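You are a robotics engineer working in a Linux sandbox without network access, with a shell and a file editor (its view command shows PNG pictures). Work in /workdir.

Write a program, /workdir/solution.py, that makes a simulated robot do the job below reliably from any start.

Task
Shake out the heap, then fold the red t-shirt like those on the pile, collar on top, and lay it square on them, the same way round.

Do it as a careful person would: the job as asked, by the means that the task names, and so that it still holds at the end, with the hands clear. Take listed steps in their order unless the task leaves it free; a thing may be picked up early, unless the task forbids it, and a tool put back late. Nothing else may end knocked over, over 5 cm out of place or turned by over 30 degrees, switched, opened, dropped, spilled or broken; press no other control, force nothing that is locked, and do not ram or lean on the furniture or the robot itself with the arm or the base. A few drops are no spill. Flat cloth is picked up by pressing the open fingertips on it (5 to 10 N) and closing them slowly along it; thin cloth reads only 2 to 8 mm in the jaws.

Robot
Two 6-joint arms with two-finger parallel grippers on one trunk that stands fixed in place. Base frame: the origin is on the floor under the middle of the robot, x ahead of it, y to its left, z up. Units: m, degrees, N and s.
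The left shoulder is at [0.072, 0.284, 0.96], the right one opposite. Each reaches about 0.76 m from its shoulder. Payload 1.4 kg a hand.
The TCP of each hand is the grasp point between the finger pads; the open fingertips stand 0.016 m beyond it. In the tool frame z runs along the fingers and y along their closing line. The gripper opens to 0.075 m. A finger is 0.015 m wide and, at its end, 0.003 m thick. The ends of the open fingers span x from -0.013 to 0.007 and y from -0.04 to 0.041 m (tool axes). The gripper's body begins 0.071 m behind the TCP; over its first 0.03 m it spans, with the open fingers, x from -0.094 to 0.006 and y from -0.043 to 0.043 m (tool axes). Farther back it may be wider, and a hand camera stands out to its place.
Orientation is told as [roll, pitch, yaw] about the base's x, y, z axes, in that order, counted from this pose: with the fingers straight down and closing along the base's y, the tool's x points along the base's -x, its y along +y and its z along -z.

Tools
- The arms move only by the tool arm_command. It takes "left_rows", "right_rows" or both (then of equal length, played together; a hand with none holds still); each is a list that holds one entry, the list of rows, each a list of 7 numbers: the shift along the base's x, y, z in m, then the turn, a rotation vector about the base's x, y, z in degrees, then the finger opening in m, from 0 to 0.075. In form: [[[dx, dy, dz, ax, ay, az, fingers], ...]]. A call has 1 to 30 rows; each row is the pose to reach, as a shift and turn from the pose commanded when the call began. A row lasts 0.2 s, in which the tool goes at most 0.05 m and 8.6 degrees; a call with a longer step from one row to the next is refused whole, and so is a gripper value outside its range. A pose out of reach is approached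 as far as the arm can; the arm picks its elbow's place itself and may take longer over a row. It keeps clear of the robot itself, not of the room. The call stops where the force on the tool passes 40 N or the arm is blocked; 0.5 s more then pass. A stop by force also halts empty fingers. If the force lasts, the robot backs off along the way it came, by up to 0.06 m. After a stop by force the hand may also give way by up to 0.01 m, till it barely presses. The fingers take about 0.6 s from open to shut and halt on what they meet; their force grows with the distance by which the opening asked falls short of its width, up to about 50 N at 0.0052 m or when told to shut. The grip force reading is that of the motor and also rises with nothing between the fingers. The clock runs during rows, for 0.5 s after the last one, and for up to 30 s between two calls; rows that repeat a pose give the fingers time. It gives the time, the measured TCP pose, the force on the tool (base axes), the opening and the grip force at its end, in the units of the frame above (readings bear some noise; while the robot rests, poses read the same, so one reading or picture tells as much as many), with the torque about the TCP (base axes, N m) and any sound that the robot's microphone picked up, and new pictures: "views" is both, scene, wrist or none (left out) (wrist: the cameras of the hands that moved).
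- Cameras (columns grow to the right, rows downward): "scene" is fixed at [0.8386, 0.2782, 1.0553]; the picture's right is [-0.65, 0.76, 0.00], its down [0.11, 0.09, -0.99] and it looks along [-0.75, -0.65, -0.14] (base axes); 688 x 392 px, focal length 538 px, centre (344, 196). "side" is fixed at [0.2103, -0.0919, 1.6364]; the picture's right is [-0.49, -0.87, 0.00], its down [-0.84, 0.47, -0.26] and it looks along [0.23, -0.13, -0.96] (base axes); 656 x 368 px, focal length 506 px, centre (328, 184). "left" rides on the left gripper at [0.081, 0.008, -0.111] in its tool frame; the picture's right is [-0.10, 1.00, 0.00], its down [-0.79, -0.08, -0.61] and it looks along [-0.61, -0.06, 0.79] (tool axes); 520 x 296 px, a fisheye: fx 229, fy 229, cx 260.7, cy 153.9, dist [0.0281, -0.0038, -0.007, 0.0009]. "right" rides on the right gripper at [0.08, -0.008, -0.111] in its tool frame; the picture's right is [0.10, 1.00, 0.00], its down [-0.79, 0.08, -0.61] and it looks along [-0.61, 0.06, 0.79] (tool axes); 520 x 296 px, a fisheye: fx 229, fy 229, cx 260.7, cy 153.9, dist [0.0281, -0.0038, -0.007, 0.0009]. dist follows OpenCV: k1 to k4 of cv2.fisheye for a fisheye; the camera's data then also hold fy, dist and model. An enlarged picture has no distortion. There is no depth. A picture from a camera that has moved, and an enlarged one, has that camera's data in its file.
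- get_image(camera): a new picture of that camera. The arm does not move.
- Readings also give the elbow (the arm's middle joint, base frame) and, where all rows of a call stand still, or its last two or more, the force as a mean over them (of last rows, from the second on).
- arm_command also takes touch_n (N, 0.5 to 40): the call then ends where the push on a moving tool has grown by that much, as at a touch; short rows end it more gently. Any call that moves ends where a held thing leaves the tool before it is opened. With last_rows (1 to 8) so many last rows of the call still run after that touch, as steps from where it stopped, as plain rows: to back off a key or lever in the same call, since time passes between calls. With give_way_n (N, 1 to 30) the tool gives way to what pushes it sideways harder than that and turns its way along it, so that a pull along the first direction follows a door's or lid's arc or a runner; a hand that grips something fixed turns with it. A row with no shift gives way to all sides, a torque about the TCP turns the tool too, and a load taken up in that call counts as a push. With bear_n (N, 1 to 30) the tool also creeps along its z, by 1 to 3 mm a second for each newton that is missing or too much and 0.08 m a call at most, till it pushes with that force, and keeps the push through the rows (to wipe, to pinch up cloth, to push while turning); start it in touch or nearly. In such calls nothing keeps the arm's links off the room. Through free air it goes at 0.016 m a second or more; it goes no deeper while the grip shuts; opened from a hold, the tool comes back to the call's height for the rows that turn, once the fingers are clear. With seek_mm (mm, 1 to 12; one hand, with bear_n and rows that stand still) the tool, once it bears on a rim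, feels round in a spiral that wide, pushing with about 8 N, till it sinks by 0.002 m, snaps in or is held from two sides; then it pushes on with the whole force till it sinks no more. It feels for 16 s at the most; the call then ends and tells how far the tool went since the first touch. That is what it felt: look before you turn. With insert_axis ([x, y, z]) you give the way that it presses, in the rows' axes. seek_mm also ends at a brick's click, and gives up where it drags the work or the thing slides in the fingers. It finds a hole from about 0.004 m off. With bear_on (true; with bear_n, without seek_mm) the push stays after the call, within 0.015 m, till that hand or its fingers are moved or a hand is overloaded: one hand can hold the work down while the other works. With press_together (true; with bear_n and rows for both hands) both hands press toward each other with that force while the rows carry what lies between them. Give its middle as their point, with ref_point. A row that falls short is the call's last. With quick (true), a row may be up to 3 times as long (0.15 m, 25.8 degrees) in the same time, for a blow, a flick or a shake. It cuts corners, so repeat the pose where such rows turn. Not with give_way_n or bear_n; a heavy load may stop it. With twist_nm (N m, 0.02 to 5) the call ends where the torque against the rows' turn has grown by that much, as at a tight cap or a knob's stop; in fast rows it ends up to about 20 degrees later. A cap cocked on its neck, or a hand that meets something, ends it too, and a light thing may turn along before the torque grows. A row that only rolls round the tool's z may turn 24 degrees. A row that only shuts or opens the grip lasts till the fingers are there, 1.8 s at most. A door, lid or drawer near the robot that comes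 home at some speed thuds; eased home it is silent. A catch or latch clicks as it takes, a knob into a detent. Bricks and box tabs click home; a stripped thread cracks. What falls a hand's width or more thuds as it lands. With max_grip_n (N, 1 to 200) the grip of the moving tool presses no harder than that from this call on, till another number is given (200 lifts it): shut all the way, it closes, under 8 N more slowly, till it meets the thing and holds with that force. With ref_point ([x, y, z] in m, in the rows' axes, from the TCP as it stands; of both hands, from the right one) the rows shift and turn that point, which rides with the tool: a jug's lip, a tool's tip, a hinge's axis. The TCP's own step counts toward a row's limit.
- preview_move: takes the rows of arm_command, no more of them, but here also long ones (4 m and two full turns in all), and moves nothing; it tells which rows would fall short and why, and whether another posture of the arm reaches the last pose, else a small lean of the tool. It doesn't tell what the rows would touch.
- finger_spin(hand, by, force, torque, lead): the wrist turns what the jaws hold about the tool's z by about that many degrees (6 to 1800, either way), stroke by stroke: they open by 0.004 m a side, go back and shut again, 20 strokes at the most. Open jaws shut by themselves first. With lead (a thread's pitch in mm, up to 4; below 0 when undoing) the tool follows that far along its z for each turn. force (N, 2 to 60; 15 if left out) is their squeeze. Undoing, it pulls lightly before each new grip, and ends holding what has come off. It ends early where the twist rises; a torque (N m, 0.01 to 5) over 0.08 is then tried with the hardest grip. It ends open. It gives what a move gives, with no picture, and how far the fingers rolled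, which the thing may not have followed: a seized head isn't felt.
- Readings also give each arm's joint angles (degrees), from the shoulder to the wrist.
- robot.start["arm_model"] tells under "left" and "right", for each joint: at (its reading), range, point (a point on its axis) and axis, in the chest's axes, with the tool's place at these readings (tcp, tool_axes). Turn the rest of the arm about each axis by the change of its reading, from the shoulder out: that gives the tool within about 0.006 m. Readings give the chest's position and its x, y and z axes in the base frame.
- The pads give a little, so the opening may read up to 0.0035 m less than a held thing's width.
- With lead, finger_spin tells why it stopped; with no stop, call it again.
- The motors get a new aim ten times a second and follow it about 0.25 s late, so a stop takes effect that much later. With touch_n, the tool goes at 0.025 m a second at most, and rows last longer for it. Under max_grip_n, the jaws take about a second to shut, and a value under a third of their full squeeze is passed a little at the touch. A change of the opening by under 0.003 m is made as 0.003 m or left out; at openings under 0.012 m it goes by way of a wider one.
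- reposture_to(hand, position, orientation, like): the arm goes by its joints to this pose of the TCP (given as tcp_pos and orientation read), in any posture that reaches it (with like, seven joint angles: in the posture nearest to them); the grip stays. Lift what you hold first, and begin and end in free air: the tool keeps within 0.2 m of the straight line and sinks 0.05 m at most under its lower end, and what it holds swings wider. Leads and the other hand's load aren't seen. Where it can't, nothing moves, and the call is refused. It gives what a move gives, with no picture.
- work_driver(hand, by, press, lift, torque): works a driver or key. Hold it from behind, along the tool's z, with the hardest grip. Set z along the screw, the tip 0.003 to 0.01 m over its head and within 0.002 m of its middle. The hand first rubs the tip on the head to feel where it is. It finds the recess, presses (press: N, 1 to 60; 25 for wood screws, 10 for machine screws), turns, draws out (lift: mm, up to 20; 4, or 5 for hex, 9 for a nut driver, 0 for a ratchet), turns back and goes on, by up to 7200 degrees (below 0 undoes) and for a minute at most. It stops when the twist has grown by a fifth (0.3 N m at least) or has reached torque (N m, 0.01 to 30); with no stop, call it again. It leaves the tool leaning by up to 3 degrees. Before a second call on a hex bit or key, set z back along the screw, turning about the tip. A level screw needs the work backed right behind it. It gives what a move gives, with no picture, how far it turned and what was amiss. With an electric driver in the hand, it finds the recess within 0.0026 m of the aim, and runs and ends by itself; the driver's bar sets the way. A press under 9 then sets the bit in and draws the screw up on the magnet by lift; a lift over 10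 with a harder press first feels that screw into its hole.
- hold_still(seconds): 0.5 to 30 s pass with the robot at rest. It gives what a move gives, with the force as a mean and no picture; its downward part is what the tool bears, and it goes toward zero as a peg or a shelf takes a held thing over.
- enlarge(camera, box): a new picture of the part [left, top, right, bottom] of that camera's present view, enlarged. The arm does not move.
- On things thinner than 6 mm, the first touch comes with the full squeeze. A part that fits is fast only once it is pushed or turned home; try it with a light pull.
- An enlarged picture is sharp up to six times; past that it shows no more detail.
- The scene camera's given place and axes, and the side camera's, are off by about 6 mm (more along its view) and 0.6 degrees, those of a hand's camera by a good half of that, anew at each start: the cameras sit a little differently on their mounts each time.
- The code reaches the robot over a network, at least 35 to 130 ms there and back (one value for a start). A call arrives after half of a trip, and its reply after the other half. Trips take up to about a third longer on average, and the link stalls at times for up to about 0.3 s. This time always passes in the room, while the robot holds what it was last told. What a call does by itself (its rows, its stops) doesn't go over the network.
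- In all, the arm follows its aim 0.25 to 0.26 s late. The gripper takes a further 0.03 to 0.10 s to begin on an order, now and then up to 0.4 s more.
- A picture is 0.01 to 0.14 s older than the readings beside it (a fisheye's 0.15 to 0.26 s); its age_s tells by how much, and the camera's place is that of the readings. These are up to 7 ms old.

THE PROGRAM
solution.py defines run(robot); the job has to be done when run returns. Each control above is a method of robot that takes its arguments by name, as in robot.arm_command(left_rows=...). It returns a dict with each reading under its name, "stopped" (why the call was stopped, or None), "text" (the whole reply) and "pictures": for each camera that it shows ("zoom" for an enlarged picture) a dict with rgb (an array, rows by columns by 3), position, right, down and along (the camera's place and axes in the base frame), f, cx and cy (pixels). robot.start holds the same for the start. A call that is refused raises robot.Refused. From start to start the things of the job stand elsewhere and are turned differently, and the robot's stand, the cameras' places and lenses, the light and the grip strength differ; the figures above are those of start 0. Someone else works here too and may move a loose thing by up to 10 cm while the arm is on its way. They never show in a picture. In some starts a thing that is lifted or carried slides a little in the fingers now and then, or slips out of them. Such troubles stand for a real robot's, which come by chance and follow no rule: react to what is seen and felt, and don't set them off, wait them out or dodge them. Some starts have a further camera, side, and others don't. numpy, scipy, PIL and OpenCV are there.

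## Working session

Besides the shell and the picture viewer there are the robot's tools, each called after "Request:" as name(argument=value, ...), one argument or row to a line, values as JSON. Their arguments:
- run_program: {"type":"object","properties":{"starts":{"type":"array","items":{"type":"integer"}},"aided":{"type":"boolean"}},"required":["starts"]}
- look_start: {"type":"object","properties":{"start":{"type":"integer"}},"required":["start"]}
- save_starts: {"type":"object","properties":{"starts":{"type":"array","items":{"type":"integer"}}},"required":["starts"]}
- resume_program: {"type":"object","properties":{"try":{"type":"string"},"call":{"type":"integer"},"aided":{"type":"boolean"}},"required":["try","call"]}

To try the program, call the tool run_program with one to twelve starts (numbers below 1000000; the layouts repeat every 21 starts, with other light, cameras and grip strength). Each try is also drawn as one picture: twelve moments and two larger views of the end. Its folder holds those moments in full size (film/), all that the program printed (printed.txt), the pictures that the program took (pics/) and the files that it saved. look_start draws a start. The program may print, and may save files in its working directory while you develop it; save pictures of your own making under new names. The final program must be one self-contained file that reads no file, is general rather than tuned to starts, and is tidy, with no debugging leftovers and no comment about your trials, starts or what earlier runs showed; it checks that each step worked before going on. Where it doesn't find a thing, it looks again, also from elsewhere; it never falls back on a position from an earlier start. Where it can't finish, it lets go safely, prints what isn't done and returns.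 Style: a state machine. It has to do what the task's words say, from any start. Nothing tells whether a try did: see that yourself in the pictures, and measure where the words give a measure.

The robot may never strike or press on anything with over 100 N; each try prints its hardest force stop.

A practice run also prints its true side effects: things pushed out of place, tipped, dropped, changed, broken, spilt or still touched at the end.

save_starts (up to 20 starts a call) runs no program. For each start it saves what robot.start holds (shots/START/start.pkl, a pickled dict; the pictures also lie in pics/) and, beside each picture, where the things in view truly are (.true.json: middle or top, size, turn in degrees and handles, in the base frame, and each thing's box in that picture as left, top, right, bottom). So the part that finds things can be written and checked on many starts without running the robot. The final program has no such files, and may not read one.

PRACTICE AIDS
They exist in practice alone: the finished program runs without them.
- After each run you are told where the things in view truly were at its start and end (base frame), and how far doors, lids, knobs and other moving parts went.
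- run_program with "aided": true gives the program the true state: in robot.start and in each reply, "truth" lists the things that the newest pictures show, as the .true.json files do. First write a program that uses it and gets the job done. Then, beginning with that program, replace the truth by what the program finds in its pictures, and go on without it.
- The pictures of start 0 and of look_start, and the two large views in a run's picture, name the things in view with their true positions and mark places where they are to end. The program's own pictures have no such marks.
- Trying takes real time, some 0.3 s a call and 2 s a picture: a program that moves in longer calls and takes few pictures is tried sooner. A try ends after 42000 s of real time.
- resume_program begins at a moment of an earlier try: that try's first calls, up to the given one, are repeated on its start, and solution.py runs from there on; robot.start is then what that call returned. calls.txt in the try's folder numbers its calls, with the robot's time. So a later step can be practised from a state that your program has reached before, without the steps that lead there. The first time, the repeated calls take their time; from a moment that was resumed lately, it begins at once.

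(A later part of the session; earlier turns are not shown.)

```bash
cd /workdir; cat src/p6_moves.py
```

```text
# ---------------------------------------------------------- handling cloth

ASIDE = {h: forward(h, [-10, 0, 55, 82, 90, 0]) for h in HANDS}
PINCH_Z = TABLE_Z + 0.002


def other(hand):
    return HANDS[1 - HANDS.index(hand)]


def viewpoint(point):
    """The right hand's pose for looking down on this point, past the fingers."""
    outward = np.asarray(point) - BASE['right'][:2]
    past = np.interp(np.linalg.norm(outward), [0.235, 0.32, 0.55], [0, 20, 20])
    return forward('right', [min(heading(outward) + past, 62), 7, 37, 75, 105, -108])


def fingertips_at(hand, point, yaw=0., free=20., lean=0., room=4.):
    """A pose with the fingertips at the point, closing across `yaw` give or take `free`, and fairly upright."""
    options = [(abs(t - lean) + 30 * (d / max(free, 1)) ** 2, yaw + d, t)
               for d in np.arange(-free, free + 1, 5.) for t in range(-30, 47, 2)]
    for _, y, t in sorted(options):
        R = tool(y, t)
        p = np.asarray(point, float) - FINGERTIP * R[:, 2]
        if trunk_gap(p, R) > 0 and slack(hand, p, R) > room and slack(hand, p + 0.05 * UP, R) > 1:
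            return p, R
    raise Trouble(f'the {hand} hand cannot reach {np.round(point, 2)}')


def nearest_to(hand, point, yaw, free, lean=0.):
    """The same, but a point that is too far away is drawn in towards the shoulder."""
    inward = unit(at_height(BASE[hand] - point, 0))
    for distance in np.arange(0.004, 0.15, 0.008):
        try:
            fingertips_at(hand, point + (distance - 0.008) * inward, yaw, free, lean, room=2)
            return fingertips_at(hand, point + max(distance - 0.004, 0) * inward, yaw, free, lean, room=5)
        except Trouble:
            continue
    raise Trouble(f'the {hand} hand cannot reach {np.round(point, 2)}')


def crosswise(hand, point, axis, tilt, inward):
    """A pose with the fingertips at the point that closes along `axis`.

    The fingers point forward by about `tilt` and, to keep the wrists apart, towards the other hand by about `inward`.
    """
    options = [(abs(t - tilt) + 0.7 * abs(lean - inward), t, lean) for t in range(-30, 91, 3) for lean in range(0, 61, 5)]
    for _, t, lean in sorted(options):
        R = rz(axis) @ ry(-t) @ tool(-90 * SIDE[hand], lean)
        p = np.asarray(point, float) - FINGERTIP * R[:, 2]
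        if slack(hand, p, R) > 4:
            return p, R
    raise Trouble(f'the {hand} hand cannot reach {np.round(point, 2)}')


def raised(poses, height):
    return {h: (p + height * UP, R) for h, (p, R) in poses.items()}


def shifted(poses, offsets):
    return {h: (p + at_height(offsets[h], 0), R) for h, (p, R) in poses.items()}


def press_and_close(path, poses, opening, lift):
    """Press the open fingertips on the cloth, close them along it and raise it a little.

    The arm is soft, the more so the farther it reaches: how far it stays above its command tells how hard it presses.
    """
    arms, hands = path.arms, list(poses)

    def by_reach(hand, values):
        return np.interp(np.linalg.norm((poses[hand][0] - BASE[hand])[:2]), [0.3, 0.5, 0.62], values)

    def shut_and_raise():
        path.by(0.001 * UP, hands, opening=0.).by(0.003 * UP, hands, rows=3).to(raised(poses, lift), step=0.02).run()

    path.fingers(opening, hands).to(raised(poses, 0.05), by_joints=True).to(raised(poses, 0.012), step=0.02)
    path.to({h: (p - by_reach(h, [0.006, 0.011, 0.016]) * UP, R) for h, (p, R) in poses.items()}, rows=3).by(-0.0005 * UP, hands)
    try:
        path.run()
        missing = {h: by_reach(h, [0.008, 0.017, 0.026]) + arms.deeper[h] - arms.lag(h)[2] for h in hands}
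        path.each_by({h: -np.clip(missing[h], -0.006, 0.014) * UP for h in hands})
        path.by(0.002 * UP, hands, opening=0.014, rows=3)
        shut_and_raise()
    except Trouble as trouble:
        stopped = [h for h in hands if f'{h} hand' in str(trouble)]
        for h in stopped:
            arms.deeper[h] -= 0.003 * ('force' in str(trouble))
        if not stopped or 'left the tool' not in str(trouble):
            raise
        path.by(-0.005 * UP, hands)  # thick cloth has given way before the fingers were shut
        shut_and_raise()


def pinch(path, cloth, poses, opening=0.035, lift=0.015, thickness=0., side_by_side=False):
    """Hover, look and pinch; a hand that catches too little tries again wider and, if it caught nothing, farther in.

    Returns how far off its pose each hand saw the cloth; hands that are side by side share what they saw.
    """
    arms, tips = path.arms, {h: p + FINGERTIP * R[:, 2] for h, (p, R) in poses.items()}
    reply = path.fingers(opening, list(poses)).to(raised(poses, 0.05), by_joints=True).wait(2).run(views='wrist')
    offsets = {h: np.maximum(cloth.offset(reply, h, tips[h]), [-trunk_gap(*poses[h]), -np.inf]) for h in poses}
    if side_by_side:
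        offsets = dict.fromkeys(poses, np.mean(list(offsets.values()), 0))
    shifts = dict(offsets)
    for wider, least in ((0., thickness), (0.01, thickness), (0.02, 0.)):
        press_and_close(path, shifted(poses, shifts), min(opening + wider, 0.075), lift)
        poses = {h: pose for h, pose in poses.items() if not arms.holds(h, least)}
        if not poses:
            return offsets
        for h in poses:
            shifts[h] = shifts[h] + 0.006 * (not arms.holds(h)) * cloth.inward(tips[h])
            arms.deeper[h] = min(arms.deeper[h] + 0.0015, 0.004)
        let_go(path, list(poses), opening)
    raise Trouble(f"the {' and the '.join(poses)} hand caught no cloth")


def let_go(path, hands=HANDS, opening=0.03):
    return path.by(0.001 * UP, hands, opening=opening).by(0.002 * UP, hands, rows=2)


def draw_back(path, hands=HANDS):
    return path.each_by({h: 0.02 * UP - 0.05 * path.at[h][1][:, 2] for h in hands}, step=0.03)


class Spread:
    """The shirt, held by two pinches. Each hand keeps its turn against the line between them, so that nothing twists."""

    def __init__(self, arms):
        left, right = (arms.aim[h][0] for h in HANDS)
        self.arms, self.half_span, self.taken_at = arms, max(np.linalg.norm(left - right) / 2, 0.125), (left + right) / 2
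        self.rolls = {h: wrap(heading(arms.aim[h][1][:, 1]) - heading(left - right)) for h in HANDS}

    def at(self, x, z, lean, y=0.):
        return {h: leaning(h, [x, y + SIDE[h] * self.half_span, z], 0, lean, np.clip(self.rolls[h], -100, 100)) for h in HANDS}

    def lift(self):
        self.arms.path().to(self.at(0.43, 1.04, 45, self.taken_at[1] / 2)).to(self.at(0.45, 1.27, 75)).run()

    def stretch(self, most):
        """Part the hands until the cloth holds them back."""
        while self.half_span < most:
            self.half_span = min(self.half_span + 0.02, most)
            self.arms.path().to(self.at(0.45, 1.27, 75)).run()
            held_back = (self.arms.lag('right') - self.arms.lag('left'))[1] / 2
            if held_back > 0.009:
                self.half_span -= held_back
                break

    def shake(self):
        path = self.arms.path()
        for x, z in 3 * [(0.53, 1.21), (0.42, 1.3)]:
            path.to(self.at(x, z, 75), step=0.1495, turn=25).wait(1)
        path.to(self.at(0.45, 1.27, 75)).run(quick=True)

    def put_down(self, path):
        draw_back(let_go(path)).run()

    def lay_away(self, far_x):
        """Let the lower edge down on the table and lay the rest out beyond it."""
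        y, near_x = max(self.half_span - 0.235, 0), max(far_x - 0.39, 0.3)
        height, lean = (np.interp(far_x, [0.69, 0.74], values) for values in ([0.04, 0.07], [40, 55]))
        path = self.arms.path().to(self.at(near_x, 1.17, 60, y)).wait(2).to(self.at(near_x, 1.09, 50, y))
        self.put_down(path.to(self.at(far_x, TABLE_Z + height, lean, y), step=0.04))

    def fling(self, hem_x):
        """Swing the hanging shirt out over the table, draw it down flat towards the robot and let go."""
        path = self.arms.path()
        path.to(self.at(0.33, 1.22, 70)).run()
        for x, z, lean in ((0.42, 1.22, 70), (0.55, 1.21, 78), (0.66, 1.17, 82), (0.67, 1.15, 82), (0.67, 1.04, 74),
                           (0.63, 0.91, 54), (0.57, 0.83, 36)):
            path.to(self.at(x, z, lean), step=0.149, turn=25)
        path.run(quick=True)
        self.draw_to(hem_x)

    def draw_to(self, hem_x):
        self.put_down(self.arms.path().to(self.at(hem_x + 0.015, TABLE_Z + 0.028, 4), step=0.035))


class Side:
    """A side of the spread shirt: the hand next to it takes the sleeve, and the other hand helps at the corner of the hem."""

    def __init__(self, arms, cloth, shirt, hand):
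        helper, sign = other(hand), SIDE[hand]
        self.path, self.cloth, self.shirt, self.hand, self.helper, self.sign = arms.path(), cloth, shirt, hand, helper, sign
        self.holds = {hand: cloth.sleeve_hold(shirt, sign), helper: cloth.hem_corner(shirt, sign) + [0.022, -0.012]}
        self.pivots = {hand: FOLD_LINE + 0.017, helper: FOLD_LINE + 0.013}
        excess = cloth.extent(shirt, -sign, ARMPIT, LENGTH) - FOLD_LINE - 0.002
        if excess < 0.04:  # the second fold evens the first one out, and a sleeve that lies doubled unrolls on the way
            self.pivots[hand] -= np.clip(excess, -0.01, 0.01) + np.interp(self.holds[hand][1], [0.19, 0.21], [0.011, 0.001])
        self.offsets = {h: np.zeros(2) for h in HANDS}
        corner = at_height(shirt.world(self.holds[helper] * [1, sign]), PINCH_Z)
        self.upright = fingertips_at(helper, corner, shirt.angle, 20, room=8)[1]
        self.waiting = {hand: leaning(hand, [0.5, sign * 0.36, 0.92], 0, 15)}

    def pose(self, hand, point, angle):
        """The fingertips at the point, once the side has turned by this angle; the helper leans over with the cloth."""
        if hand == self.hand:
            return nearest_to(hand, point, self.shirt.angle - self.sign * min(angle / 6, 15), 15)
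        axis = self.sign * at_height(towards(self.shirt.angle), 0)
        R = from_rotvec(np.interp(angle, [0, 60, 180], [0, 42, 50]) * axis) @ self.upright
        return point - FINGERTIP * R[:, 2], R

    def at(self, hands, angle, above=0., beyond=0.):
        """Poses on the arc over the fold line."""
        def pose(hand):
            (u, v), c, s = self.holds[hand], np.cos(np.radians(angle)), np.sin(np.radians(angle))
            radius = max(v - self.pivots[hand], (v - 0.05) / 2)
            point = self.shirt.world([u, self.sign * (v - radius * (1 - c) - beyond)]) + self.offsets[hand]
            return self.pose(hand, at_height(point, PINCH_Z + above + 0.7 * radius * s), angle)

        return {h: pose(h) for h in hands}

    def take(self):
        """The helper goes first: leaning over, it makes room for the other hand."""
        self.path.fingers(0.035).to({**self.waiting, **self.at([self.helper], 0, 0.12)}, by_joints=True)
        self.offsets.update(pinch(self.path, self.cloth, self.at([self.helper], 0), lift=0.012))
        self.path.to(self.at([self.helper], 60, 0.01))
        self.offsets.update(pinch(self.path, self.cloth, self.at([self.hand], 0), lift=0.012))
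        return self.path.to(self.at(HANDS, 55, 0.01), step=0.035).to(self.at(HANDS, 90, 0.01), step=0.035)

    def fold(self):
        path = self.take().to(self.at(HANDS, 130, 0.01), step=0.035).to(self.at(HANDS, 165, 0.01), step=0.035)
        let_go(path.to(self.at(HANDS, 180, 0.014, -0.003)), opening=0.025).to(self.at(HANDS, 180, 0.024, 0.013))
        path.to({**self.at([self.hand], 180, 0.084, 0.013), **self.at([self.helper], 180, 0.06, 0.08)}, step=0.03)
        path.to({**self.waiting, **self.at([self.helper], 180, 0.12, 0.15)}, by_joints=True).run()

    def turn_over(self, hem_x):
        """Lift the shirt by this side, carry it outward and lay it down on its other face, like a page."""
        def at(corner, sleeve):
            corner = np.array([hem_x + 0.03, self.sign * corner[0], TABLE_Z + corner[1]])
            sleeve = np.array([min(0.595, corner[0] + apart - 0.04), self.sign * sleeve[0], TABLE_Z + sleeve[1]])
            return {self.helper: self.pose(self.helper, corner, 180), self.hand: leaning(self.hand, sleeve, self.sign * -15, 20)}

        apart = self.holds[self.hand][0] - self.holds[self.helper][0]
        path = self.take().to(at((0.11, 0.2), (0.17, 0.27))).to(at((0.19, 0.33), (0.29, 0.42))).wait(2)
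        for corner, sleeve in (((0.12, 0.3), (0.23, 0.36)), ((0., 0.19), (0.1, 0.22)), ((-0.14, 0.025), (-0.04, 0.043))):
            path.to(at(corner, sleeve), step=0.04)
        draw_back(let_go(path)).to(at((-0.22, 0.14), (0.1, 0.2))).run()


def tuck_in(arms, cloth, strip, hand, bulge):
    """Lay what still sticks out beside a folded side inward."""
    def at(v, above=0.):
        return {hand: nearest_to(hand, at_height(strip.world([bulge[0], SIDE[hand] * v]), PINCH_Z + above), strip.angle, 15)}

    path = arms.path(hand)
    offsets = pinch(path, cloth, at(bulge[1] - 0.014), lift=0.012)
    path.to(shifted(at(FOLD_LINE - 0.005, 0.035), offsets)).to(shifted(at(0.058, 0.025), offsets))
    draw_back(let_go(path, [hand]), [hand]).run()


def across(frame, u, z, half, tilt=0., inward=(35, 35)):
    """Poses for both hands on the two sides of a strip, closing along it."""
    return {h: crosswise(h, at_height(frame.world([u, SIDE[h] * half]), z), frame.angle, tilt, lean) for h, lean in zip(HANDS, inward)}


def draw_onto_table(arms, cloth, strip, overhang):
    """Draw the strip's lower part away from the table's edge; the ruck that this makes comes out with the next fold."""
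    def at(u, z, wider=0.):
        return across(strip, u, z, LEAST_HALF_SPAN + wider)

    path = arms.path().fingers(0.035).to(at(0.12, PINCH_Z + 0.08, 0.04), by_joints=True)
    offsets = pinch(path, cloth, at(0.12, PINCH_Z), side_by_side=True)
    let_go(path.to(shifted(at(0.135 + overhang, 0.76), offsets), step=0.02)).by(0.06 * UP)
    path.to(at(0.135 + overhang, PINCH_Z + 0.1, 0.04)).run()


def fold_hem_to_collar(arms, cloth, strip, table_edge):
    """Draw the strip nearer by its hem, then turn the hem over to just below the collar."""
    start = max(0.013, table_edge + 0.025 - strip.origin[0])
    end, (middle, half) = 0.375 - start, cloth.span(strip, start - 0.005, start + 0.03)
    shoulders = np.clip(cloth.span(strip, ARMPIT, LENGTH)[0], -0.01, 0.01)
    strip = strip.moved([0, middle], heading(np.array([end, shoulders - middle])))
    path = arms.path().fingers(0.045).to(across(strip, start, PINCH_Z + 0.08, half + 0.04), by_joints=True)
    offsets = pinch(path, cloth, across(strip, start, PINCH_Z, half), 0.045, thickness=0.0015, side_by_side=True)
    strip = strip.moved([min(0.225 - strip.origin[0], 0), 0])

    def at(share, z, tilt=0., beyond=0., wider=0.005):
        """The side that was folded last lies on top and reaches farther, so its hand stops shorter."""
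        poses = across(strip, start + share * (end - start) + beyond, z, half + wider, tilt)
        return shifted(poses, {h: offsets[h] + [0.005 * share * SIDE[h], 0] for h in HANDS})

    path.to(at(0, 0.765, wider=0.), step=0.03)
    for share, z, tilt in ((0.08, 0.83, 0), (0.25, 0.89, -10), (0.5, 0.915, -20), (0.78, 0.87, -30), (0.93, 0.81, -30), (1, 0.772, -30)):
        path.to(at(share, z, tilt), step=0.04)
    let_go(path).run()
    path.to(at(1, 0.77, -30, beyond=0.055), step=0.02).run()
    path.by(0.07 * UP).each_by({h: np.array([-0.09, SIDE[h] * 0.08, 0.04]) for h in HANDS}).run()


def swing_round(arms, cloth, parcel, near_x):
    """Pinch the right end of the fold and lead it round, so that the folded shirt trails half round with its fold taut."""
    def at(point, turn, z):
        azimuth = heading(point - BASE['right'][:2])
        for lean in range(0, 50, 2):
            R = tool(azimuth, lean, parcel.angle - 60 + turn - azimuth)
            p = at_height(point, z) - FINGERTIP * R[:, 2]
            if slack('right', p, R) > 4:
                break
        return {'right': (p, R)}

    hold, radius = parcel.world([0.017, 0.02] - parcel.half), 0.17
    path = arms.path('right')
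    pinch(path, cloth, at(hold, 0, PINCH_Z + 0.006), opening=0.05, lift=0.012)
    pivot = np.array([near_x, -0.13]) - radius * towards(220)
    for turn in np.linspace(0, 177, 13):
        path.to(at(pivot + radius * towards(220 + turn), 0.96 * turn - parcel.angle, TABLE_Z + 0.02), step=0.025)
    draw_back(let_go(path.wait(1), ['right']), ['right']).run()


class OpenEnd:
    """The folded shirt, to be taken by the end where its hem lies on its shoulders: hanging from there, it keeps shut."""

    OUTSIDE = 0.008
    INWARD = (40, 20)  # the right hand stands upright enough to clear the pile

    def __init__(self, arms, cloth, parcel):
        self.path, self.cloth, self.end = arms.path(), cloth, cloth.open_end(parcel)
        self.length, middle = 2 * parcel.half[0], self.end.local(parcel.origin)
        self.opening = np.interp(self.length, [0.212, 0.219], [0.06, 0.075])  # the longer it is, the farther back its hem ends
        self.hanging, self.aside = middle[0] + self.length / 2 - self.opening + self.OUTSIDE, -middle[1]
        self.offsets = {h: np.zeros(2) for h in HANDS}

    def at(self, frame, u, z, tilt, wider=0.006):
        return shifted(across(frame, u, z, LEAST_HALF_SPAN + wider, tilt, self.INWARD), self.offsets)

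    def take(self, checked):
        """The fingers close from just outside the shoulders to beyond the hem.

        The outer ones come down before the inner ones press the cloth flat, so that they take all layers.
        """
        path, end, u, tilt = self.path, self.end, self.opening / 2 - self.OUTSIDE, 0.53 / self.opening
        path.fingers(self.opening).to(self.at(end, u, PINCH_Z + 0.08, tilt, 0.03), by_joints=True)
        poses = self.at(end, u, PINCH_Z + 0.004, tilt, 0)
        self.offsets = pinch(path, self.cloth, poses, self.opening, lift=0.02, thickness=0.003, side_by_side=True)
        reply = path.to(self.at(end, u + 0.045, TABLE_Z + 0.08, 10, 0.003), step=0.03).wait(2).run(views='wrist')
        missed = [h for h in HANDS if self.cloth.shoulder_left_behind(reply, h, end)]
        if missed and checked:
            let_go(path.to(self.at(end, u, TABLE_Z + 0.025, 0), step=0.03)).to(self.at(end, u - 0.035, TABLE_Z + 0.02, 5), step=0.02)
            path.by(0.08 * UP).run()
            raise Trouble(f"the {' and the '.join(missed)} hand missed the shoulder")

    def lay_on(self, pile):
        """Let the fold down just before the pile and draw the shirt over it, so that it lies taut with its collar up."""
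        path, hanging, drawn = self.path, self.hanging, 0.02
        for u, height in ((0.11, 0.2), (0.1, 0.29)):
            path.to(self.at(self.end, u, TABLE_Z + height, 10), step=0.04)
        fold = pile.moved([-self.length / 2 - drawn - 0.007, self.aside + 0.002], -1.5)
        path.to(self.at(fold, 0, PILE_TOP + hanging + 0.065, 10), step=0.04).wait(1).run()
        path.to(self.at(fold, 0, PILE_TOP + hanging, 10), step=0.02).wait(2)
        for angle in (20, 40, 60, 78, 90):
            c, s = abs(np.cos(np.radians(angle))), np.sin(np.radians(angle))
            path.to(self.at(fold, (hanging + drawn) * s ** 1.35, PILE_TOP + 0.024 + (hanging - 0.024) * c ** 1.35, -5), step=0.03)
        path.wait(2).run()
        combed = hanging + drawn + self.opening + 0.005  # going on, the open fingers smooth out what they have gathered
        let_go(path, opening=0.03).to(self.at(fold, combed, PILE_TOP + 0.02, -5), step=0.015)
        path.to(self.at(fold, combed, PILE_TOP + 0.11, 0)).each_by({'left': np.array([0, 0.12, 0.04])}).run()


def lay_on_pile(arms, cloth, parcel, pile, checked):
    held = OpenEnd(arms, cloth, parcel)
    held.take(checked)
    held.lay_on(pile)
```

```bash
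cd /workdir; cat src/p5_shirt.py; cat src/p4_things.py
```

```text
# ------------------------------------------------------ the shirt's shape
#
# The shirt's frame lies in the middle of its hem and heads for its collar.

HALF_WIDTH, LENGTH, ARMPIT, SLEEVE_SPAN = 0.16, 0.425, 0.26, 0.45
CLOTH_Z = TABLE_Z + 0.006
FOLD_LINE, PARCEL_SIZE = 0.085, (0.215, 0.18)
FARTHEST_HOLD, FARTHEST_PINCH = 0.71, 0.66
LEAST_HALF_SPAN = 0.064  # of two hands side by side


class Cloth:
    """The outline of the red cloth, whose edges lie at height z."""

    def __init__(self, eyes, view, z=CLOTH_Z):
        self.eyes, self.view = eyes, view
        self.top = top = eyes.top(view, z)
        self.outline, self.area = top.outline(top.coloured(*RED))
        mask = np.zeros(top.clear.shape, np.uint8)
        if self.area:
            cv2.fillPoly(mask, [np.round((self.outline - top.origin) / top.cell)[:, ::-1].astype(np.int32)], 1)
        self.points = top.points[mask > 0]
        self.middle = self.points.mean(0) if self.area else None
        inner, outer = (cv2.distanceTransform(m, cv2.DIST_L2, 5) for m in (mask, 1 - mask))
        self._depth = (inner - outer) * top.cell

    def depth(self, points):
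        """How far inside the outline the points lie; negative outside."""
        return self.top.value(self._depth + 1, points) - 1

    def offset(self, reply, hand, point):
        """How far the cloth round this point lies from where it was seen from afar.

        A camera that looks at it at a slant tells only how far it lies to the side.
        """
        (x, y), view = point[:2], self.eyes.view(reply, hand)
        close = self.eyes.top(view, self.top.z, (x - 0.05, x + 0.05, y - 0.05, y + 0.05))
        red, distance = close.coloured(*RED) > 0, np.linalg.norm(close.points - (x, y), axis=-1)
        known = close.clear & (distance < 0.05) & (red | (close.rgb.max(2) > 0.35))
        if known.sum() < 300:
            return np.zeros(2)
        shifts = np.mgrid[-0.046:0.047:0.002, -0.046:0.047:0.002].reshape(2, -1).T
        depth = self.depth(close.points[known] - shifts[:, None])
        wrong = np.clip(np.where(red[known], -depth, depth) / 0.004 + 0.5, 0, 1)
        misfit = np.average(wrong, 1, np.exp(-(distance[known] / 0.04) ** 2))
        best = (misfit + 50 * (shifts ** 2).sum(1)).argmin()
        sight = unit(view.position - point)
        ahead, doubt = unit(sight[:2]), np.interp(sight[2], [0.65, 0.8], [1, 0.1])
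        shift = shifts[best] - doubt * (shifts[best] @ ahead) * ahead
        if misfit[best] > 0.2 or np.linalg.norm(shift) > 0.04:
            raise Trouble('the shirt is not where it was seen')
        return np.clip(shift, -0.01, 0.01)

    def tip(self, direction, near=None, within=0.06):
        """The outline's outermost point in this direction, if so wished of those near a point."""
        ahead = self.outline @ towards(direction)
        if near is not None:
            ahead = ahead - 2 * np.maximum(np.linalg.norm(self.outline - near, axis=1) - within, 0)
        return self.outline[ahead.argmax()]

    def inward(self, point):
        """The direction that leads into the cloth from a point near its edge."""
        distances = np.linalg.norm(self.points - point[:2], axis=1)
        return unit(self.points[distances < distances.min() + 0.035].mean(0) - point[:2])

    def tips(self):
        return np.unique([self.tip(direction) for direction in range(0, 360, 10)], axis=0)

    def far_ends(self):
        """Pairs of tips, each with the left one first; those that lie farthest apart come first."""
        tips = sorted(self.tips(), key=lambda tip: tip[1])
        return sorted(((a, b) for i, a in enumerate(tips) for b in tips[:i]), key=lambda ends: -np.linalg.norm(ends[0] - ends[1]))

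    def hem(self):
        """The two tips most like the ends of a hem on the near side, and how like (0 to 1)."""
        best = None, 0.
        for a, b in self.far_ends():
            up = unit(turned(b - a, 90))
            if 1.45 * HALF_WIDTH < np.linalg.norm(b - a) < 2.15 * HALF_WIDTH and abs(heading(up)) < 30 and up @ (self.middle - a) > 0:
                edges = np.vstack([np.linspace(a, b, 20), np.linspace(a, a + 0.12 * up, 10), np.linspace(b, b + 0.12 * up, 10)])
                likeness = np.exp(-(self.depth(edges) / 0.018) ** 2).mean()
                best = max(best, ((a, b), likeness), key=lambda pair: pair[1])
        return best

    def sleeve_tips(self):
        """The outermost points, left and right, of the far half, as far as the hands reach it."""
        def tip(hand):
            too_far = np.linalg.norm(self.outline - BASE[hand][:2], axis=1) - FARTHEST_PINCH
            too_near = min(self.middle[0], 0.6) - self.outline[:, 0]
            return self.outline[(self.outline @ towards(60 * SIDE[hand]) - 9 * np.maximum(too_far, too_near).clip(0)).argmax()]

        return [tip(hand) for hand in HANDS]

    def sleeve_tips_askew(self, guess):
        """After it hung by one sleeve only: the other sleeve, which lies nearest, and one of the ends it hung by, the likelier first."""
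        nearest = self.tip(180)
        ends = sorted(self.sleeve_tips(), key=lambda end: abs(np.linalg.norm(end - nearest) - SLEEVE_SPAN))
        return sorted([nearest, ends[guess % 2]], key=lambda tip: -tip[1])

    def body(self, guess, half):
        """The frame and half width that fit the hem and the sides below the sleeves."""
        points = self.outline[guess.local(self.outline)[:, 0] < ARMPIT - 0.04]
        if len(points) < 50:
            raise Trouble('the shirt is not where it was laid')

        def errors(x):
            u, v = Frame(*x[:3]).local(points).T
            return np.maximum(-u, abs(v) - x[3])

        x = least_squares(errors, [*guess.place, half], loss='cauchy', f_scale=0.004, x_scale=[1, 1, 300, 1]).x
        return Frame(*x[:3]), x[3]

    def follow(self, frame, side):
        """The shirt's frame again, by the hem, the collar and the side that is still spread out."""
        u, v = frame.local(self.outline).T
        hem, edge = (u < 0.03) & (abs(v) < 0.06), (u > 0.06) & (u < ARMPIT - 0.04) & (side * v > FOLD_LINE + 0.03)
        if min(hem.sum(), edge.sum()) >= 10:
            frame = frame.moved([np.median(u[hem]), np.polyfit(u[edge], v[edge], 1)[1] - side * HALF_WIDTH])
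        return self.headed_for_neck(frame)

    def headed_for_neck(self, frame):
        return Frame(*frame.origin, heading(self.neck(frame).origin - frame.origin))

    def neck(self, frame):
        """The middle of the collar's edge, between its two tips, as a frame that heads like the shirt's."""
        ends = [self.tip(frame.angle + 15 * s, frame.world([LENGTH + 0.01, 0.052 * s]), 0.03) for s in (1, -1)]
        return Frame(*np.mean(ends, 0), frame.angle).moved([-0.012, 0])

    def extent(self, frame, side, low, high):
        """How far the cloth reaches to this side (1 left, -1 right) between two levels above the hem."""
        u, v = frame.local(self.outline).T
        return np.max(side * v[(u > low) & (u < high)], initial=-1.)

    def sleeve_hold(self, frame, side):
        """Where to take a sleeve, in the shirt's frame and mirrored to its left."""
        u, v = frame.local(self.points).T
        sleeve = (u > ARMPIT - 0.04) & (u < max(FARTHEST_HOLD - frame.origin[0], ARMPIT + 0.03))
        outer = sleeve & (side * v > (side * v[sleeve]).max() - 0.03)
        return np.array([u[outer].mean(), side * v[outer].mean()])

    def hem_corner(self, frame, side):
        """Where the hem and a side meet, in the shirt's frame and mirrored to its left."""
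        u, v = frame.local(self.outline).T
        v = side * v
        close = (u < 0.1) & (v > HALF_WIDTH - 0.06)
        if close.sum() < 20:
            raise Trouble('a corner of the hem is not to be seen')
        return np.array([np.percentile(u[close], 10), np.percentile(v[close & (u < u[close].min() + 0.05)], 85)])

    def span(self, frame, low, high):
        """The middle of the cloth between two levels, and half the span to hold it by."""
        left, right = (self.extent(frame, side, low, high) for side in (1, -1))
        return (left - right) / 2, np.clip((left + right) / 2 - 0.02, LEAST_HALF_SPAN, 0.08)

    def open_end(self, parcel):
        """The middle between the folded shirt's shoulders, as a frame that heads for its fold."""
        frame = parcel.moved([parcel.half[0], 0], 180)
        middle = self.span(frame, 0.015, 0.05)[0]
        collar = frame.local(self.neck(parcel.moved([parcel.half[0] - LENGTH, 0])).origin)[1]
        middle += np.clip(collar - middle, -0.008, 0.008)
        u, v = frame.local(self.outline).T
        edges = [np.min(u[abs(v - middle - side * LEAST_HALF_SPAN) < 0.006], initial=0.02) for side in (1, -1)]
        return frame.moved([np.mean(edges), middle])

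    def shoulder_left_behind(self, reply, hand, end):
        """Whether this hand's camera still sees cloth on the table where the shoulder on its side lay."""
        x, y = end.origin
        close = self.eyes.top(self.eyes.view(reply, hand), CLOTH_Z, (x - 0.1, x + 0.1, y - 0.1, y + 0.1))
        points = end.world(np.mgrid[-0.02:0.03:0.002, 0.01:0.08:0.002].reshape(2, -1).T * [1, SIDE[hand]])
        return close.value(close.coloured(*RED), points, 0).mean() > 0.25

    def flaw_of_side(self, frame, side):
        """What keeps this side from lying spread out, or None."""
        if self.extent(frame, side, ARMPIT - 0.03, LENGTH) < HALF_WIDTH - 0.012:
            return 'a sleeve is turned in'
        if self.depth(frame.world([LENGTH - 0.05, side * 0.11])) < 0:
            return 'a shoulder is turned in'
        edge = frame.world([(u, side * HALF_WIDTH) for u in np.arange(0.04, 0.21, 0.02)])
        if self.depth(edge).min() < -0.02 or self.depth(frame.world([0, side * HALF_WIDTH])) < -0.035:
            return 'a side is turned in'

    def flaw_of_fold(self, frame, side):
        """What is wrong with this side, which has been turned over, or None."""
        widths = [self.extent(frame, side, u, u + 0.06) for u in np.arange(0.02, 0.36, 0.06)]
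        if max(widths) > FOLD_LINE + 0.034 or min(widths) < FOLD_LINE - 0.03:
            return 'a side is not folded straight'

    def bulge(self, frame, side):
        """Where the upper half of a folded side sticks out, in the shirt's frame and mirrored to its left; None if it doesn't."""
        u, v = frame.local(self.outline).T
        out = (u > LENGTH / 2) & (side * v > FOLD_LINE + 0.025)
        if out.sum() > 5:
            return np.array([u[out].mean(), np.percentile(side * v[out], 80)])


def find_cloth(eyes, view):
    cloth = Cloth(eyes, view)
    return cloth if cloth.area > 0.008 else None


# ---------------------------------------------------------- tray and pile

RED = (-15, 30), 0.33
CARDBOARD = (34, 63), 0.17
TRAY_HEIGHT = 0.055
PILE_HEIGHT, SHIRT_HEIGHT = 0.042, 0.02
PILE_TOP = TABLE_Z + PILE_HEIGHT


class Box(Frame):
    """A rectangle on the table; `half` holds half its length (along u) and half its width."""

    def __init__(self, x, y, angle, half):
        super().__init__(x, y, angle)
        self.half = np.array(half, float)

    def corners(self):
        return self.world(self.half * [(-1, -1), (1, -1), (1, 1), (-1, 1)])

    def turned_to(self, angle):
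        """The same rectangle, described by the one of its four headings nearest to angle."""
        quarters = int(np.round(wrap(angle - self.angle) / 90))
        return Box(*self.origin, wrap(self.angle + 90 * quarters), self.half[::-1] if quarters % 2 else self.half)

    def lengthwise(self, angle):
        """The same rectangle, headed along its longer side and within a right angle of angle."""
        longer = self.angle + (90 if self.half[1] > self.half[0] else 0)
        return self.turned_to(angle + wrap(longer - angle, 180))

    def gap(self, places, half):
        """The clearance to rectangles of this half size at these places (rows of x, y, angle)."""
        offset, angle = self.local(places[..., :2]), places[..., 2] - self.angle
        c, s = abs(np.cos(np.radians(angle)))[..., None], abs(np.sin(np.radians(angle)))[..., None]
        along_own = abs(offset) - self.half - c * half - s * half[::-1]
        along_theirs = abs(turned(offset, -angle)) - half - c * self.half - s * self.half[::-1]
        return np.maximum(along_own, along_theirs).max(-1)


def outside(polygon, points):
    """Signed distance of points from a convex, anticlockwise polygon."""
    normals = unit(np.roll(polygon, -1, 0) - polygon)[:, ::-1] * [1, -1]
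    return ((points[:, None] - polygon) * normals).sum(-1).max(1)


def fit_box(top, mask, depth, tolerance):
    """The upright box, with its top in the map's plane, that has the mask's outline; None if there is none."""
    outline, area = top.outline(cv2.morphologyEx(mask, cv2.MORPH_CLOSE, np.ones((5, 5), np.uint8)))
    if area < 0.02:
        return None
    (x, y), size, angle = cv2.minAreaRect(outline.astype(np.float32))
    seen = top.in_sight(outline)
    if seen.mean() < 0.85:
        return None
    eye = top.view.position
    shrink = (eye[2] - top.z) / (eye[2] - top.z + depth)

    def errors(p):
        rim = Box(*p[:3], p[3:]).corners()
        hull = np.vstack([rim, eye[:2] + (rim - eye[:2]) * shrink])
        return outside(hull[cv2.convexHull(hull.astype(np.float32), returnPoints=False)[:, 0]], outline[seen][::2])

    fit = least_squares(errors, [x, y, angle, size[0] / 2, size[1] / 2], loss='cauchy', f_scale=0.003,
                        x_scale=[1, 1, 400, 1, 1])
    return Box(*fit.x[:3], fit.x[3:]) if np.percentile(abs(fit.fun), 70) < tolerance and min(fit.x[3:]) > 0.06 else None


def find_tray(eyes, view):
    top = eyes.top(view, TABLE_Z + TRAY_HEIGHT)
    return fit_box(top, top.coloured(*CARDBOARD), TRAY_HEIGHT, 0.005)


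def pile_mask(top):
    """Cloth that is neither red nor the colour of cardboard."""
    return top.coloured((65, 181), 0.25) | top.coloured((-181, -60), 0.2)


def find_pile(eyes, view):
    top = eyes.top(view, PILE_TOP - 0.005)
    return fit_box(top, pile_mask(top), PILE_HEIGHT - 0.01, 0.008)


def find_stack(eyes, view):
    """The pile with the red shirt on it."""
    top = eyes.top(view, PILE_TOP + SHIRT_HEIGHT)
    return fit_box(top, pile_mask(top) | top.coloured(*RED), PILE_HEIGHT + SHIRT_HEIGHT - 0.005, 0.025)


def find_parcel(top):
    """The folded red shirt, in a map at the height of its top."""
    return fit_box(top, top.coloured(*RED), SHIRT_HEIGHT / 2, 0.012)


def neckline(eyes, view, neck, z, doubt=0.014):
    """How clearly the round seam of a collar's front stands out from the cloth's grain, and how far to the left it lies.

    The frame `neck` lies in the middle of the shirt's upper edge, give or take `doubt`, and heads away from its body.
    """
    zoom = eyes.enlarged(view, at_height(neck.world([(u, side * (0.066 + doubt)) for u in (doubt, -0.11) for side in (1, -1)]), z))
    x, y = neck.origin
    top = eyes.top(zoom, z, (x - 0.15, x + 0.15, y - 0.15, y + 0.15), 0.0005)
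    shade = np.log(top.rgb.mean(2)).astype(np.float32)
    seams = cv2.GaussianBlur(shade, (0, 0), 7) - cv2.GaussianBlur(shade, (0, 0), 2)
    u, v, radius = (a[..., None] for a in np.mgrid[-0.085:doubt - 0.059:0.001, -doubt:doubt + 0.001:0.002, 0.045:0.066:0.005])
    around = np.radians(np.linspace(-55, 55, 60))

    def darkness(bend):
        rise = 1 - np.cos(around)
        arcs = np.stack([u + radius * (rise if bend > 0 else rise.max() - rise), v + radius * np.sin(around)], -1)
        return np.percentile(top.value(seams, neck.world(arcs)), 35, axis=-1)

    like_a_collar, the_other_way = darkness(1), darkness(-1)
    return (like_a_collar.max() - the_other_way.mean()) / the_other_way.std(), v.flat[like_a_collar.argmax()]
```

```bash
cd /workdir; ls runs | tail -30 | tr '\n' ' '; ls runs/040_start228 | head -20; ls /tmp/w1.py /tmp/w4.py /tmp/k1.py; cat /tmp/w1.py; (timeout 300 python3 /tmp/w1.py 040 2>&1 | tail -40)
```

```text
038_start240 038_start241 038_start243 038_start245 038_start246 038_start254 039_start231 039_start235 039_start236 039_start237 039_start238 039_start242 039_start244 039_start248 039_start249 039_start250 039_start251 039_start266 040_start226 040_start228 040_start252 040_start255 040_start256 040_start257 040_start258 040_start259 040_start262 040_start263 040_start270 040_start287 calls.txt
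film
film.png
log.txt
pics
printed.txt
rec.pkl
solution.py
/tmp/k1.py
/tmp/w1.py
/tmp/w4.py
import re,glob,sys
num=lambda l:[float(x) for x in re.findall(r'-?\d+\.?\d*(?:e[-+]\d+)?',l)]
A={0,4,5,6,7,11,13,16,17,18,19,20}
for run in sys.argv[1:]:
  for d in sorted(glob.glob(f'/workdir/runs/{run}_start*')):
    s=int(d.split('start')[1]); st=''; o={}
    try: T=open(d+'/log.txt').read().split('\n')
    except: continue
    for l in T:
        if l.startswith('=='): st=l.split()[1]
        if st=='take_off': break
        if '> fold_side' in l and st.startswith('fold'):
            a=num(l); o[st]=a[3:5]; o[st+'c']=a[5:7]
        if 'widths' in l and st=='fold_in_half': a=num(l); o['w%d'%a[0]]=[round(1000*x) for x in a[1:]]
        if 'find_parcel' in l and 'Box' in l and st in('turn_round','check_turn','check_stack'):
            a=num(l.split('Box')[1]); q=a[3:5] if abs((a[2]+45)%180-45)<45 else a[4:2:-1]; o[st]=[round(1000*x) for x in q]
        if '> tuck' in l: o['tuck']=1
    if 'w1' in o: print(run,s,'A' if s%21 in A else 'B','%2d'%(s%21),'holdL %.3f %.3f holdR %.3f %.3f'%(*o['fold_left'],*o['fold_right']),'L',o['w1'],'R',o['w-1'],'sum',[a+b for a,b in zip(o['w1'],o['w-1'])],o.get('turn_round'),o.get('check_turn'),o.get('check_stack'),'tuck'*('tuck' in o))
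040 226 A 16 holdL 0.313 0.170 holdR 0.315 0.217 L [88, 89, 89, 89, 89, 86] R [87, 88, 89, 87, 85, 86] sum [175, 177, 178, 176, 174, 172] [198, 181] [202, 177] [204, 179] 
040 228 A 18 holdL 0.280 0.187 holdR 0.282 0.162 L [94, 96, 95, 92, 85, 80] R [89, 86, 77, 62, 62, 67] sum [183, 182, 172, 154, 147, 147] [212, 171] [218, 176] None 
040 252 A  0 holdL 0.314 0.185 holdR 0.315 0.165 L [87, 89, 92, 93, 90, 88] R [82, 83, 86, 86, 84, 88] sum [169, 172, 178, 179, 174, 176] [213, 171] [223, 175] [201, 172] 
040 255 B  3 holdL 0.321 0.182 holdR 0.315 0.228 L [86, 88, 89, 86, 83, 83] R [80, 87, 87, 86, 85, 88] sum [166, 175, 176, 172, 168, 171] [201, 169] [210, 173] [207, 174] 
040 256 A  4 holdL 0.322 0.187 holdR 0.322 0.180 L [89, 91, 93, 95, 94, 91] R [83, 90, 92, 92, 95, 94] sum [172, 181, 185, 187, 189, 185] [200, 185] [209, 180] [211, 188] 
040 257 A  5 holdL 0.308 0.185 holdR 0.334 0.171 L [91, 91, 91, 89, 86, 84] R [91, 91, 91, 91, 92, 92] sum [182, 182, 182, 180, 178, 176] [196, 181] [204, 177] [207, 178] 
040 258 A  6 holdL 0.294 0.178 holdR 0.314 0.190 L [89, 89, 88, 85, 82, 80] R [90, 91, 87, 84, 81, 78] sum [179, 180, 175, 169, 163, 158] [199, 170] [206, 173] [212, 168] 
040 259 A  7 holdL 0.292 0.182 holdR 0.308 0.142 L [83, 86, 87, 88, 89, 89] R [83, 87, 87, 85, 82, 82] sum [166, 173, 174, 173, 171, 171] [200, 168] [208, 168] [204, 169] 
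040 262 B 10 holdL 0.301 0.186 holdR 0.312 0.218 L [87, 90, 91, 89, 86, 85] R [85, 92, 99, 100, 99, 99] sum [172, 182, 190, 189, 185, 184] [197, 184] [202, 180] [211, 185] 
040 263 A 11 holdL 0.322 0.166 holdR 0.337 0.187 L [88, 93, 94, 95, 92, 90] R [90, 91, 92, 92, 91, 92] sum [178, 184, 186, 187, 183, 182] [207, 184] [216, 178] [211, 181] 
040 270 A 18 holdL 0.288 0.174 holdR 0.297 0.219 L [91, 94, 97, 97, 91, 86] R [88, 96, 103, 104, 107, 104] sum [179, 190, 200, 201, 198, 190] [199, 199] [206, 191] [210, 192] 
040 287 B 14 holdL 0.309 0.184 holdR 0.314 0.233 L [74, 74, 74, 73, 74, 77] R [78, 78, 83, 85, 88, 88] sum [152, 152, 157, 158, 162, 165] [204, 159] [212, 158] [197, 168] 
```

```bash
cd /workdir; (timeout 300 python3 /tmp/w4.py 040 2>&1 | tail -30); grep -l "starting over" runs/03[6-9]*/printed.txt runs/040*/printed.txt | head -20
```

```text
040 226 16 tries 1 w [6.7, 8.0] parcel  +1.4 0.202 0.178 pile  +1.1 off [4, 0, 0, -1] | u  +8 v  -6 turn -2.8 size [0.204, 0.179] [0.06, 0.202, 0.155, 0.008]
040 252  0 tries 1 w [8.4, 7.1] parcel  +4.6 0.223 0.175 pile  +4.3 off [3, 0, 2, -5] | u  -4 v  +9 turn +3.1 size [0.201, 0.172] [0.075, 0.223, 0.159, -0.005]
040 255  3 tries 1 w [6.8, 6.5] parcel  +1.7 0.209 0.172 pile  +4.3 off [-2, 0, 4, -4] | u  -6 v  -1 turn +0.8 size [0.207, 0.174] [0.06, 0.209, 0.16, -0.008]
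040 256  4 tries 1 w [4.9, 8.4] parcel  -5.3 0.209 0.180 pile  +0.5 off [4, 0, 8, -6] | u  -4 v  -7 turn +1.3 size [0.211, 0.188] [0.06, 0.209, 0.16, -0.006]
040 257  5 tries 1 w [6.1, 8.2] parcel  +0.6 0.204 0.177 pile  +4.1 off [-2, 0, -4, -3] | u -11 v  -4 turn +4.5 size [0.207, 0.178] [0.06, 0.204, 0.155, -0.003]
040 258  6 tries 1 w [4.8, 6.8] parcel  -1.3 0.205 0.174 pile  +3.1 off [-2, 0, 0, -4] | u -18 v -10 turn +4.8 size [0.212, 0.168] [0.06, 0.205, 0.159, 0.002]
040 259  7 tries 1 w [6.2, 6.2] parcel  +4.6 0.208 0.169 pile  +5.1 off [6, 1, 4, 0] | u +13 v  +5 turn +2.3 size [0.204, 0.169] [0.06, 0.208, 0.159, 0.003]
040 262 10 tries 1 w [7.0, 7.7] parcel  -6.5 0.201 0.180 pile  +3.1 off [6, -1, 9, -7] | u +14 v  +1 turn +1.3 size [0.211, 0.185] [0.06, 0.201, 0.152, -0.007]
040 263 11 tries 1 w [4.9, 7.5] parcel  -4.4 0.215 0.177 pile  +3.0 off [-4, 0, 0, -4] | u  -8 v  -7 turn +1.8 size [0.211, 0.181] [0.066, 0.215, 0.156, -0.004]
040 270 18 tries 1 w [5.3, 7.7] parcel  -4.4 0.207 0.190 pile  +2.3 off [4, 0, 4, -6] | u -14 v  -2 turn +2.9 size [0.21, 0.192] [0.06, 0.207, 0.157, -0.012]
040 287 14 tries 1 w [4.1, 7.8] parcel  +3.0 0.211 0.158 pile  +3.8 off [7, 0, 6, -1] | u  -2 v  -3 turn +1.0 size [0.197, 0.168] [0.06, 0.211, 0.163, -0.006]
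```

```bash
cd /workdir; cat /tmp/w4.py; for r in 037 038 039; do timeout 300 python3 /tmp/w4.py $r 2>&1 | tail -30; done; diff exp/src_039/p6_moves.py src/p6_moves.py | grep -n "fold = pile\|drawn" ; grep -n "fold = pile" exp/src_03[789]/p6_moves.py
```

```text
import re,glob,sys,numpy as np
num=lambda l:[float(x) for x in re.findall(r'-?\d+\.?\d*(?:e[-+]\d+)?',l)]
wrap=lambda a,p=180:(a+p/2)%p-p/2
for run in sys.argv[1:]:
  for d in sorted(glob.glob(f'/workdir/runs/{run}_start*')):
    s=int(d.split('start')[1]); st=''; o={}; last=''; hs=[]; tries=0
    for l in open(d+'/log.txt').read().split('\n'):
        if l.startswith('=='): st=l.split()[1]
        if st in('take_off','return_pile'): break
        if l.startswith('#'): last=l; hs.append(l) if st=='stack' else 0
        if '> lay_on_pile' in l: a=num(l); o['parcel']=a[:5]; o['pile']=a[5:10]; tries+=1
        m=re.match(r'\s+offset (\w+)',l)
        if m and st=='stack': o[m[1]]=num(l)[3:5]
        if 'behind left' in l: o['w']=[float(x) for x in re.findall(r' w(\d+\.\d)',last)]; o['end']=num(l)[:3]
        if 'lay_on opening' in l: o['lay']=num(l)[:4]
        if 'find_parcel' in l and 'Box' in l and st=='check_stack': o['red']=num(l.split('Box')[1])
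    if 'red' not in o: continue
    P,R=o['pile'],o['red']; c,sn=np.cos(np.radians(P[2])),np.sin(np.radians(P[2])); dx,dy=R[0]-P[0],R[1]-P[1]; t=wrap(R[2]-P[2],90); size=R[3:5] if abs(wrap(R[2]-P[2]))<45 else R[4:2:-1]
    q=[np.array(num(x)) for x in re.findall(r'[lr] \[(.*?)\]',hs[-2])] if run=='039' else None
    print(run,s,'%2d'%(s%21),'tries',tries,'w',o['w'],'parcel %+5.1f %.3f %.3f'%(wrap(o['parcel'][2]),*o['parcel'][3:5]),'pile %+5.1f'%P[2],'off',[round(1000*x) for x in o['left']+o['right']],'| u %+3.0f v %+3.0f turn %+4.1f'%(1000*(c*dx+sn*dy),1000*(c*dy-sn*dx),t),'size',size,o.get('lay'))
Traceback (most recent call last):
  File "/tmp/w4.py", line 20, in <module>
    print(run,s,'%2d'%(s%21),'tries',tries,'w',o['w'],'parcel %+5.1f %.3f %.3f'%(wrap(o['parcel'][2]),*o['parcel'][3:5]),'pile %+5.1f'%P[2],'off',[round(1000*x) for x in o['left']+o['right']],'| u %+3.0f v %+3.0f turn %+4.1f'%(1000*(c*dx+sn*dy),1000*(c*dy-sn*dx),t),'size',size,o.get('lay'))
                                               ~^^^^^
KeyError: 'w'
038 224 14 tries 1 w [4.9, 4.4] parcel  +6.7 0.226 0.175 pile  +2.2 off [3, 0, 10, -4] | u  -4 v +13 turn +2.2 size [0.203, 0.174] None
038 225 15 tries 1 w [4.0, 7.0] parcel  +3.4 0.206 0.177 pile  +4.7 off [-1, 0, 4, -3] | u  +9 v  -9 turn +6.3 size [0.203, 0.174] None
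038 232  1 tries 1 w [4.0, 7.8] parcel  +2.3 0.201 0.171 pile  +6.2 off [6, 0, 2, 1] | u +20 v  -2 turn +2.2 size [0.2, 0.178] None
038 233  2 tries 1 w [4.4, 7.6] parcel  -5.3 0.210 0.173 pile  +3.5 off [-4, 0, 2, -3] | u  +6 v  -6 turn +3.8 size [0.209, 0.18] None
038 234  3 tries 1 w [7.3, 7.0] parcel  -2.8 0.212 0.182 pile  +4.3 off [5, 0, 4, -3] | u  +3 v  +2 turn +1.5 size [0.203, 0.185] None
038 239  8 tries 1 w [7.0, 5.3] parcel  +0.7 0.214 0.168 pile  +1.6 off [8, 0, 6, -4] | u  +0 v  +3 turn +0.1 size [0.2, 0.166] None
038 240  9 tries 2 w [7.8, 8.1] parcel  -0.1 0.207 0.172 pile  +1.8 off [2, 0, 0, -2] | u  +5 v  +3 turn -3.8 size [0.204, 0.178] None
038 241 10 tries 1 w [4.5, 6.7] parcel  -0.9 0.209 0.183 pile  +3.1 off [0, 0, 2, -3] | u  +6 v  -1 turn -1.5 size [0.207, 0.186] None
038 243 12 tries 1 w [5.3, 7.1] parcel -13.7 0.208 0.183 pile  +2.9 off [-4, 1, -10, 4] | u  +1 v  -0 turn -0.0 size [0.204, 0.191] None
038 245 14 tries 1 w [4.6, 4.0] parcel  +5.9 0.221 0.175 pile  +2.7 off [-4, 0, 6, -3] | u -11 v  +8 turn +3.6 size [0.198, 0.169] None
038 246 15 tries 1 w [5.4, 7.1] parcel  +0.5 0.205 0.179 pile  +7.9 off [-10, 0, -2, 0] | u  -6 v -11 turn +12.5 size [0.202, 0.178] None
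038 254  2 tries 1 w [5.8, 6.7] parcel  -1.7 0.208 0.173 pile  +2.7 off [3, 0, 0, -5] | u  +7 v  -0 turn -2.2 size [0.201, 0.173] None
039 231  0 tries 1 w [8.2, 7.8] parcel  +8.3 0.217 0.177 pile  +4.3 off [10, 1, 8, -6] | u  -1 v +11 turn +0.6 size [0.202, 0.177] [0.071, 0.217, 0.158, -0.008]
039 235  4 tries 1 w [6.8, 8.0] parcel  -1.4 0.198 0.196 pile  +2.7 off [10, -1, 6, -4] | u  +1 v  -3 turn +2.3 size [0.2, 0.2] [0.06, 0.198, 0.15, -0.005]
039 236  5 tries 1 w [4.3, 7.7] parcel  -1.8 0.215 0.182 pile  +6.4 off [0, 0, -2, -4] | u -16 v -15 turn +6.7 size [0.198, 0.178] [0.067, 0.215, 0.158, 0.002]
039 237  6 tries 2 w [6.6, 8.1] parcel -11.2 0.199 0.187 pile  +3.3 off [4, -1, -4, -1] | u  +5 v  -7 turn -0.9 size [0.207, 0.191] [0.06, 0.199, 0.144, -0.001]
039 238  7 tries 2 w [6.6, 7.5] parcel  +0.9 0.211 0.182 pile  +7.1 off [-2, 0, 4, -3] | u  +2 v  -2 turn -0.4 size [0.203, 0.19] [0.06, 0.211, 0.152, -0.006]
039 242 11 tries 1 w [3.4, 8.0] parcel  -0.1 0.217 0.197 pile  +4.3 off [-2, 0, 0, 0] | u  +4 v -12 turn -1.6 size [0.196, 0.193] [0.07, 0.217, 0.157, 0.007]
039 244 13 tries 1 w [6.1, 6.1] parcel  +0.4 0.209 0.193 pile  +5.9 off [0, 0, 0, 0] | u +15 v  -1 turn +0.2 size [0.202, 0.197] [0.06, 0.209, 0.161, -0.007]
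039 248 17 tries 1 w [7.4, 6.2] parcel  +5.0 0.204 0.184 pile  +4.1 off [-4, 0, 2, -1] | u  +9 v  +1 turn -0.2 size [0.206, 0.193] [0.06, 0.204, 0.158, -0.006]
039 250 19 tries 1 w [4.5, 7.6] parcel  -1.4 0.204 0.166 pile  +6.2 off [0, 0, 0, 1] | u  +9 v  -2 turn +1.7 size [0.205, 0.168] [0.06, 0.204, 0.154, -0.002]
039 251 20 tries 1 w [4.8, 7.1] parcel -13.4 0.204 0.188 pile  +3.4 off [-1, 0, 0, 1] | u +16 v  -6 turn -2.5 size [0.204, 0.185] [0.06, 0.204, 0.158, 0.009]
039 266 14 tries 2 w [7.1, 4.0] parcel  -2.2 0.209 0.171 pile  +4.5 off [2, 0, 2, -3] | u  -8 v  -1 turn +3.4 size [0.196, 0.17] [0.06, 0.209, 0.155, -0.011]
68:<         fold = pile.moved([-self.length / 2 - drawn - 0.003, self.aside + 0.002], -1.5)
70:>         fold = pile.moved([-self.length / 2 - drawn - 0.007, self.aside + 0.002], -1.5)
72:<         let_go(path, opening=0.03).to(self.at(fold, hanging + drawn + 0.045, PILE_TOP + 0.02, -5), step=0.015)
73:<         path.to(self.at(fold, hanging + drawn + 0.055, PILE_TOP + 0.11, 0)).each_by({'left': np.array([0, 0.12, 0.04])}).run()
75:>         combed = hanging + drawn + self.opening + 0.005  # going on, the open fingers smooth out what they have gathered
exp/src_037/p6_moves.py:308:    fold = pile.moved([-length / 2 - 0.005, 0])
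exp/src_038/p6_moves.py:327:        fold = pile.moved([-self.length / 2 - drawn, self.aside])
exp/src_039/p6_moves.py:332:        fold = pile.moved([-self.length / 2 - drawn - 0.003, self.aside + 0.002], -1.5)
```

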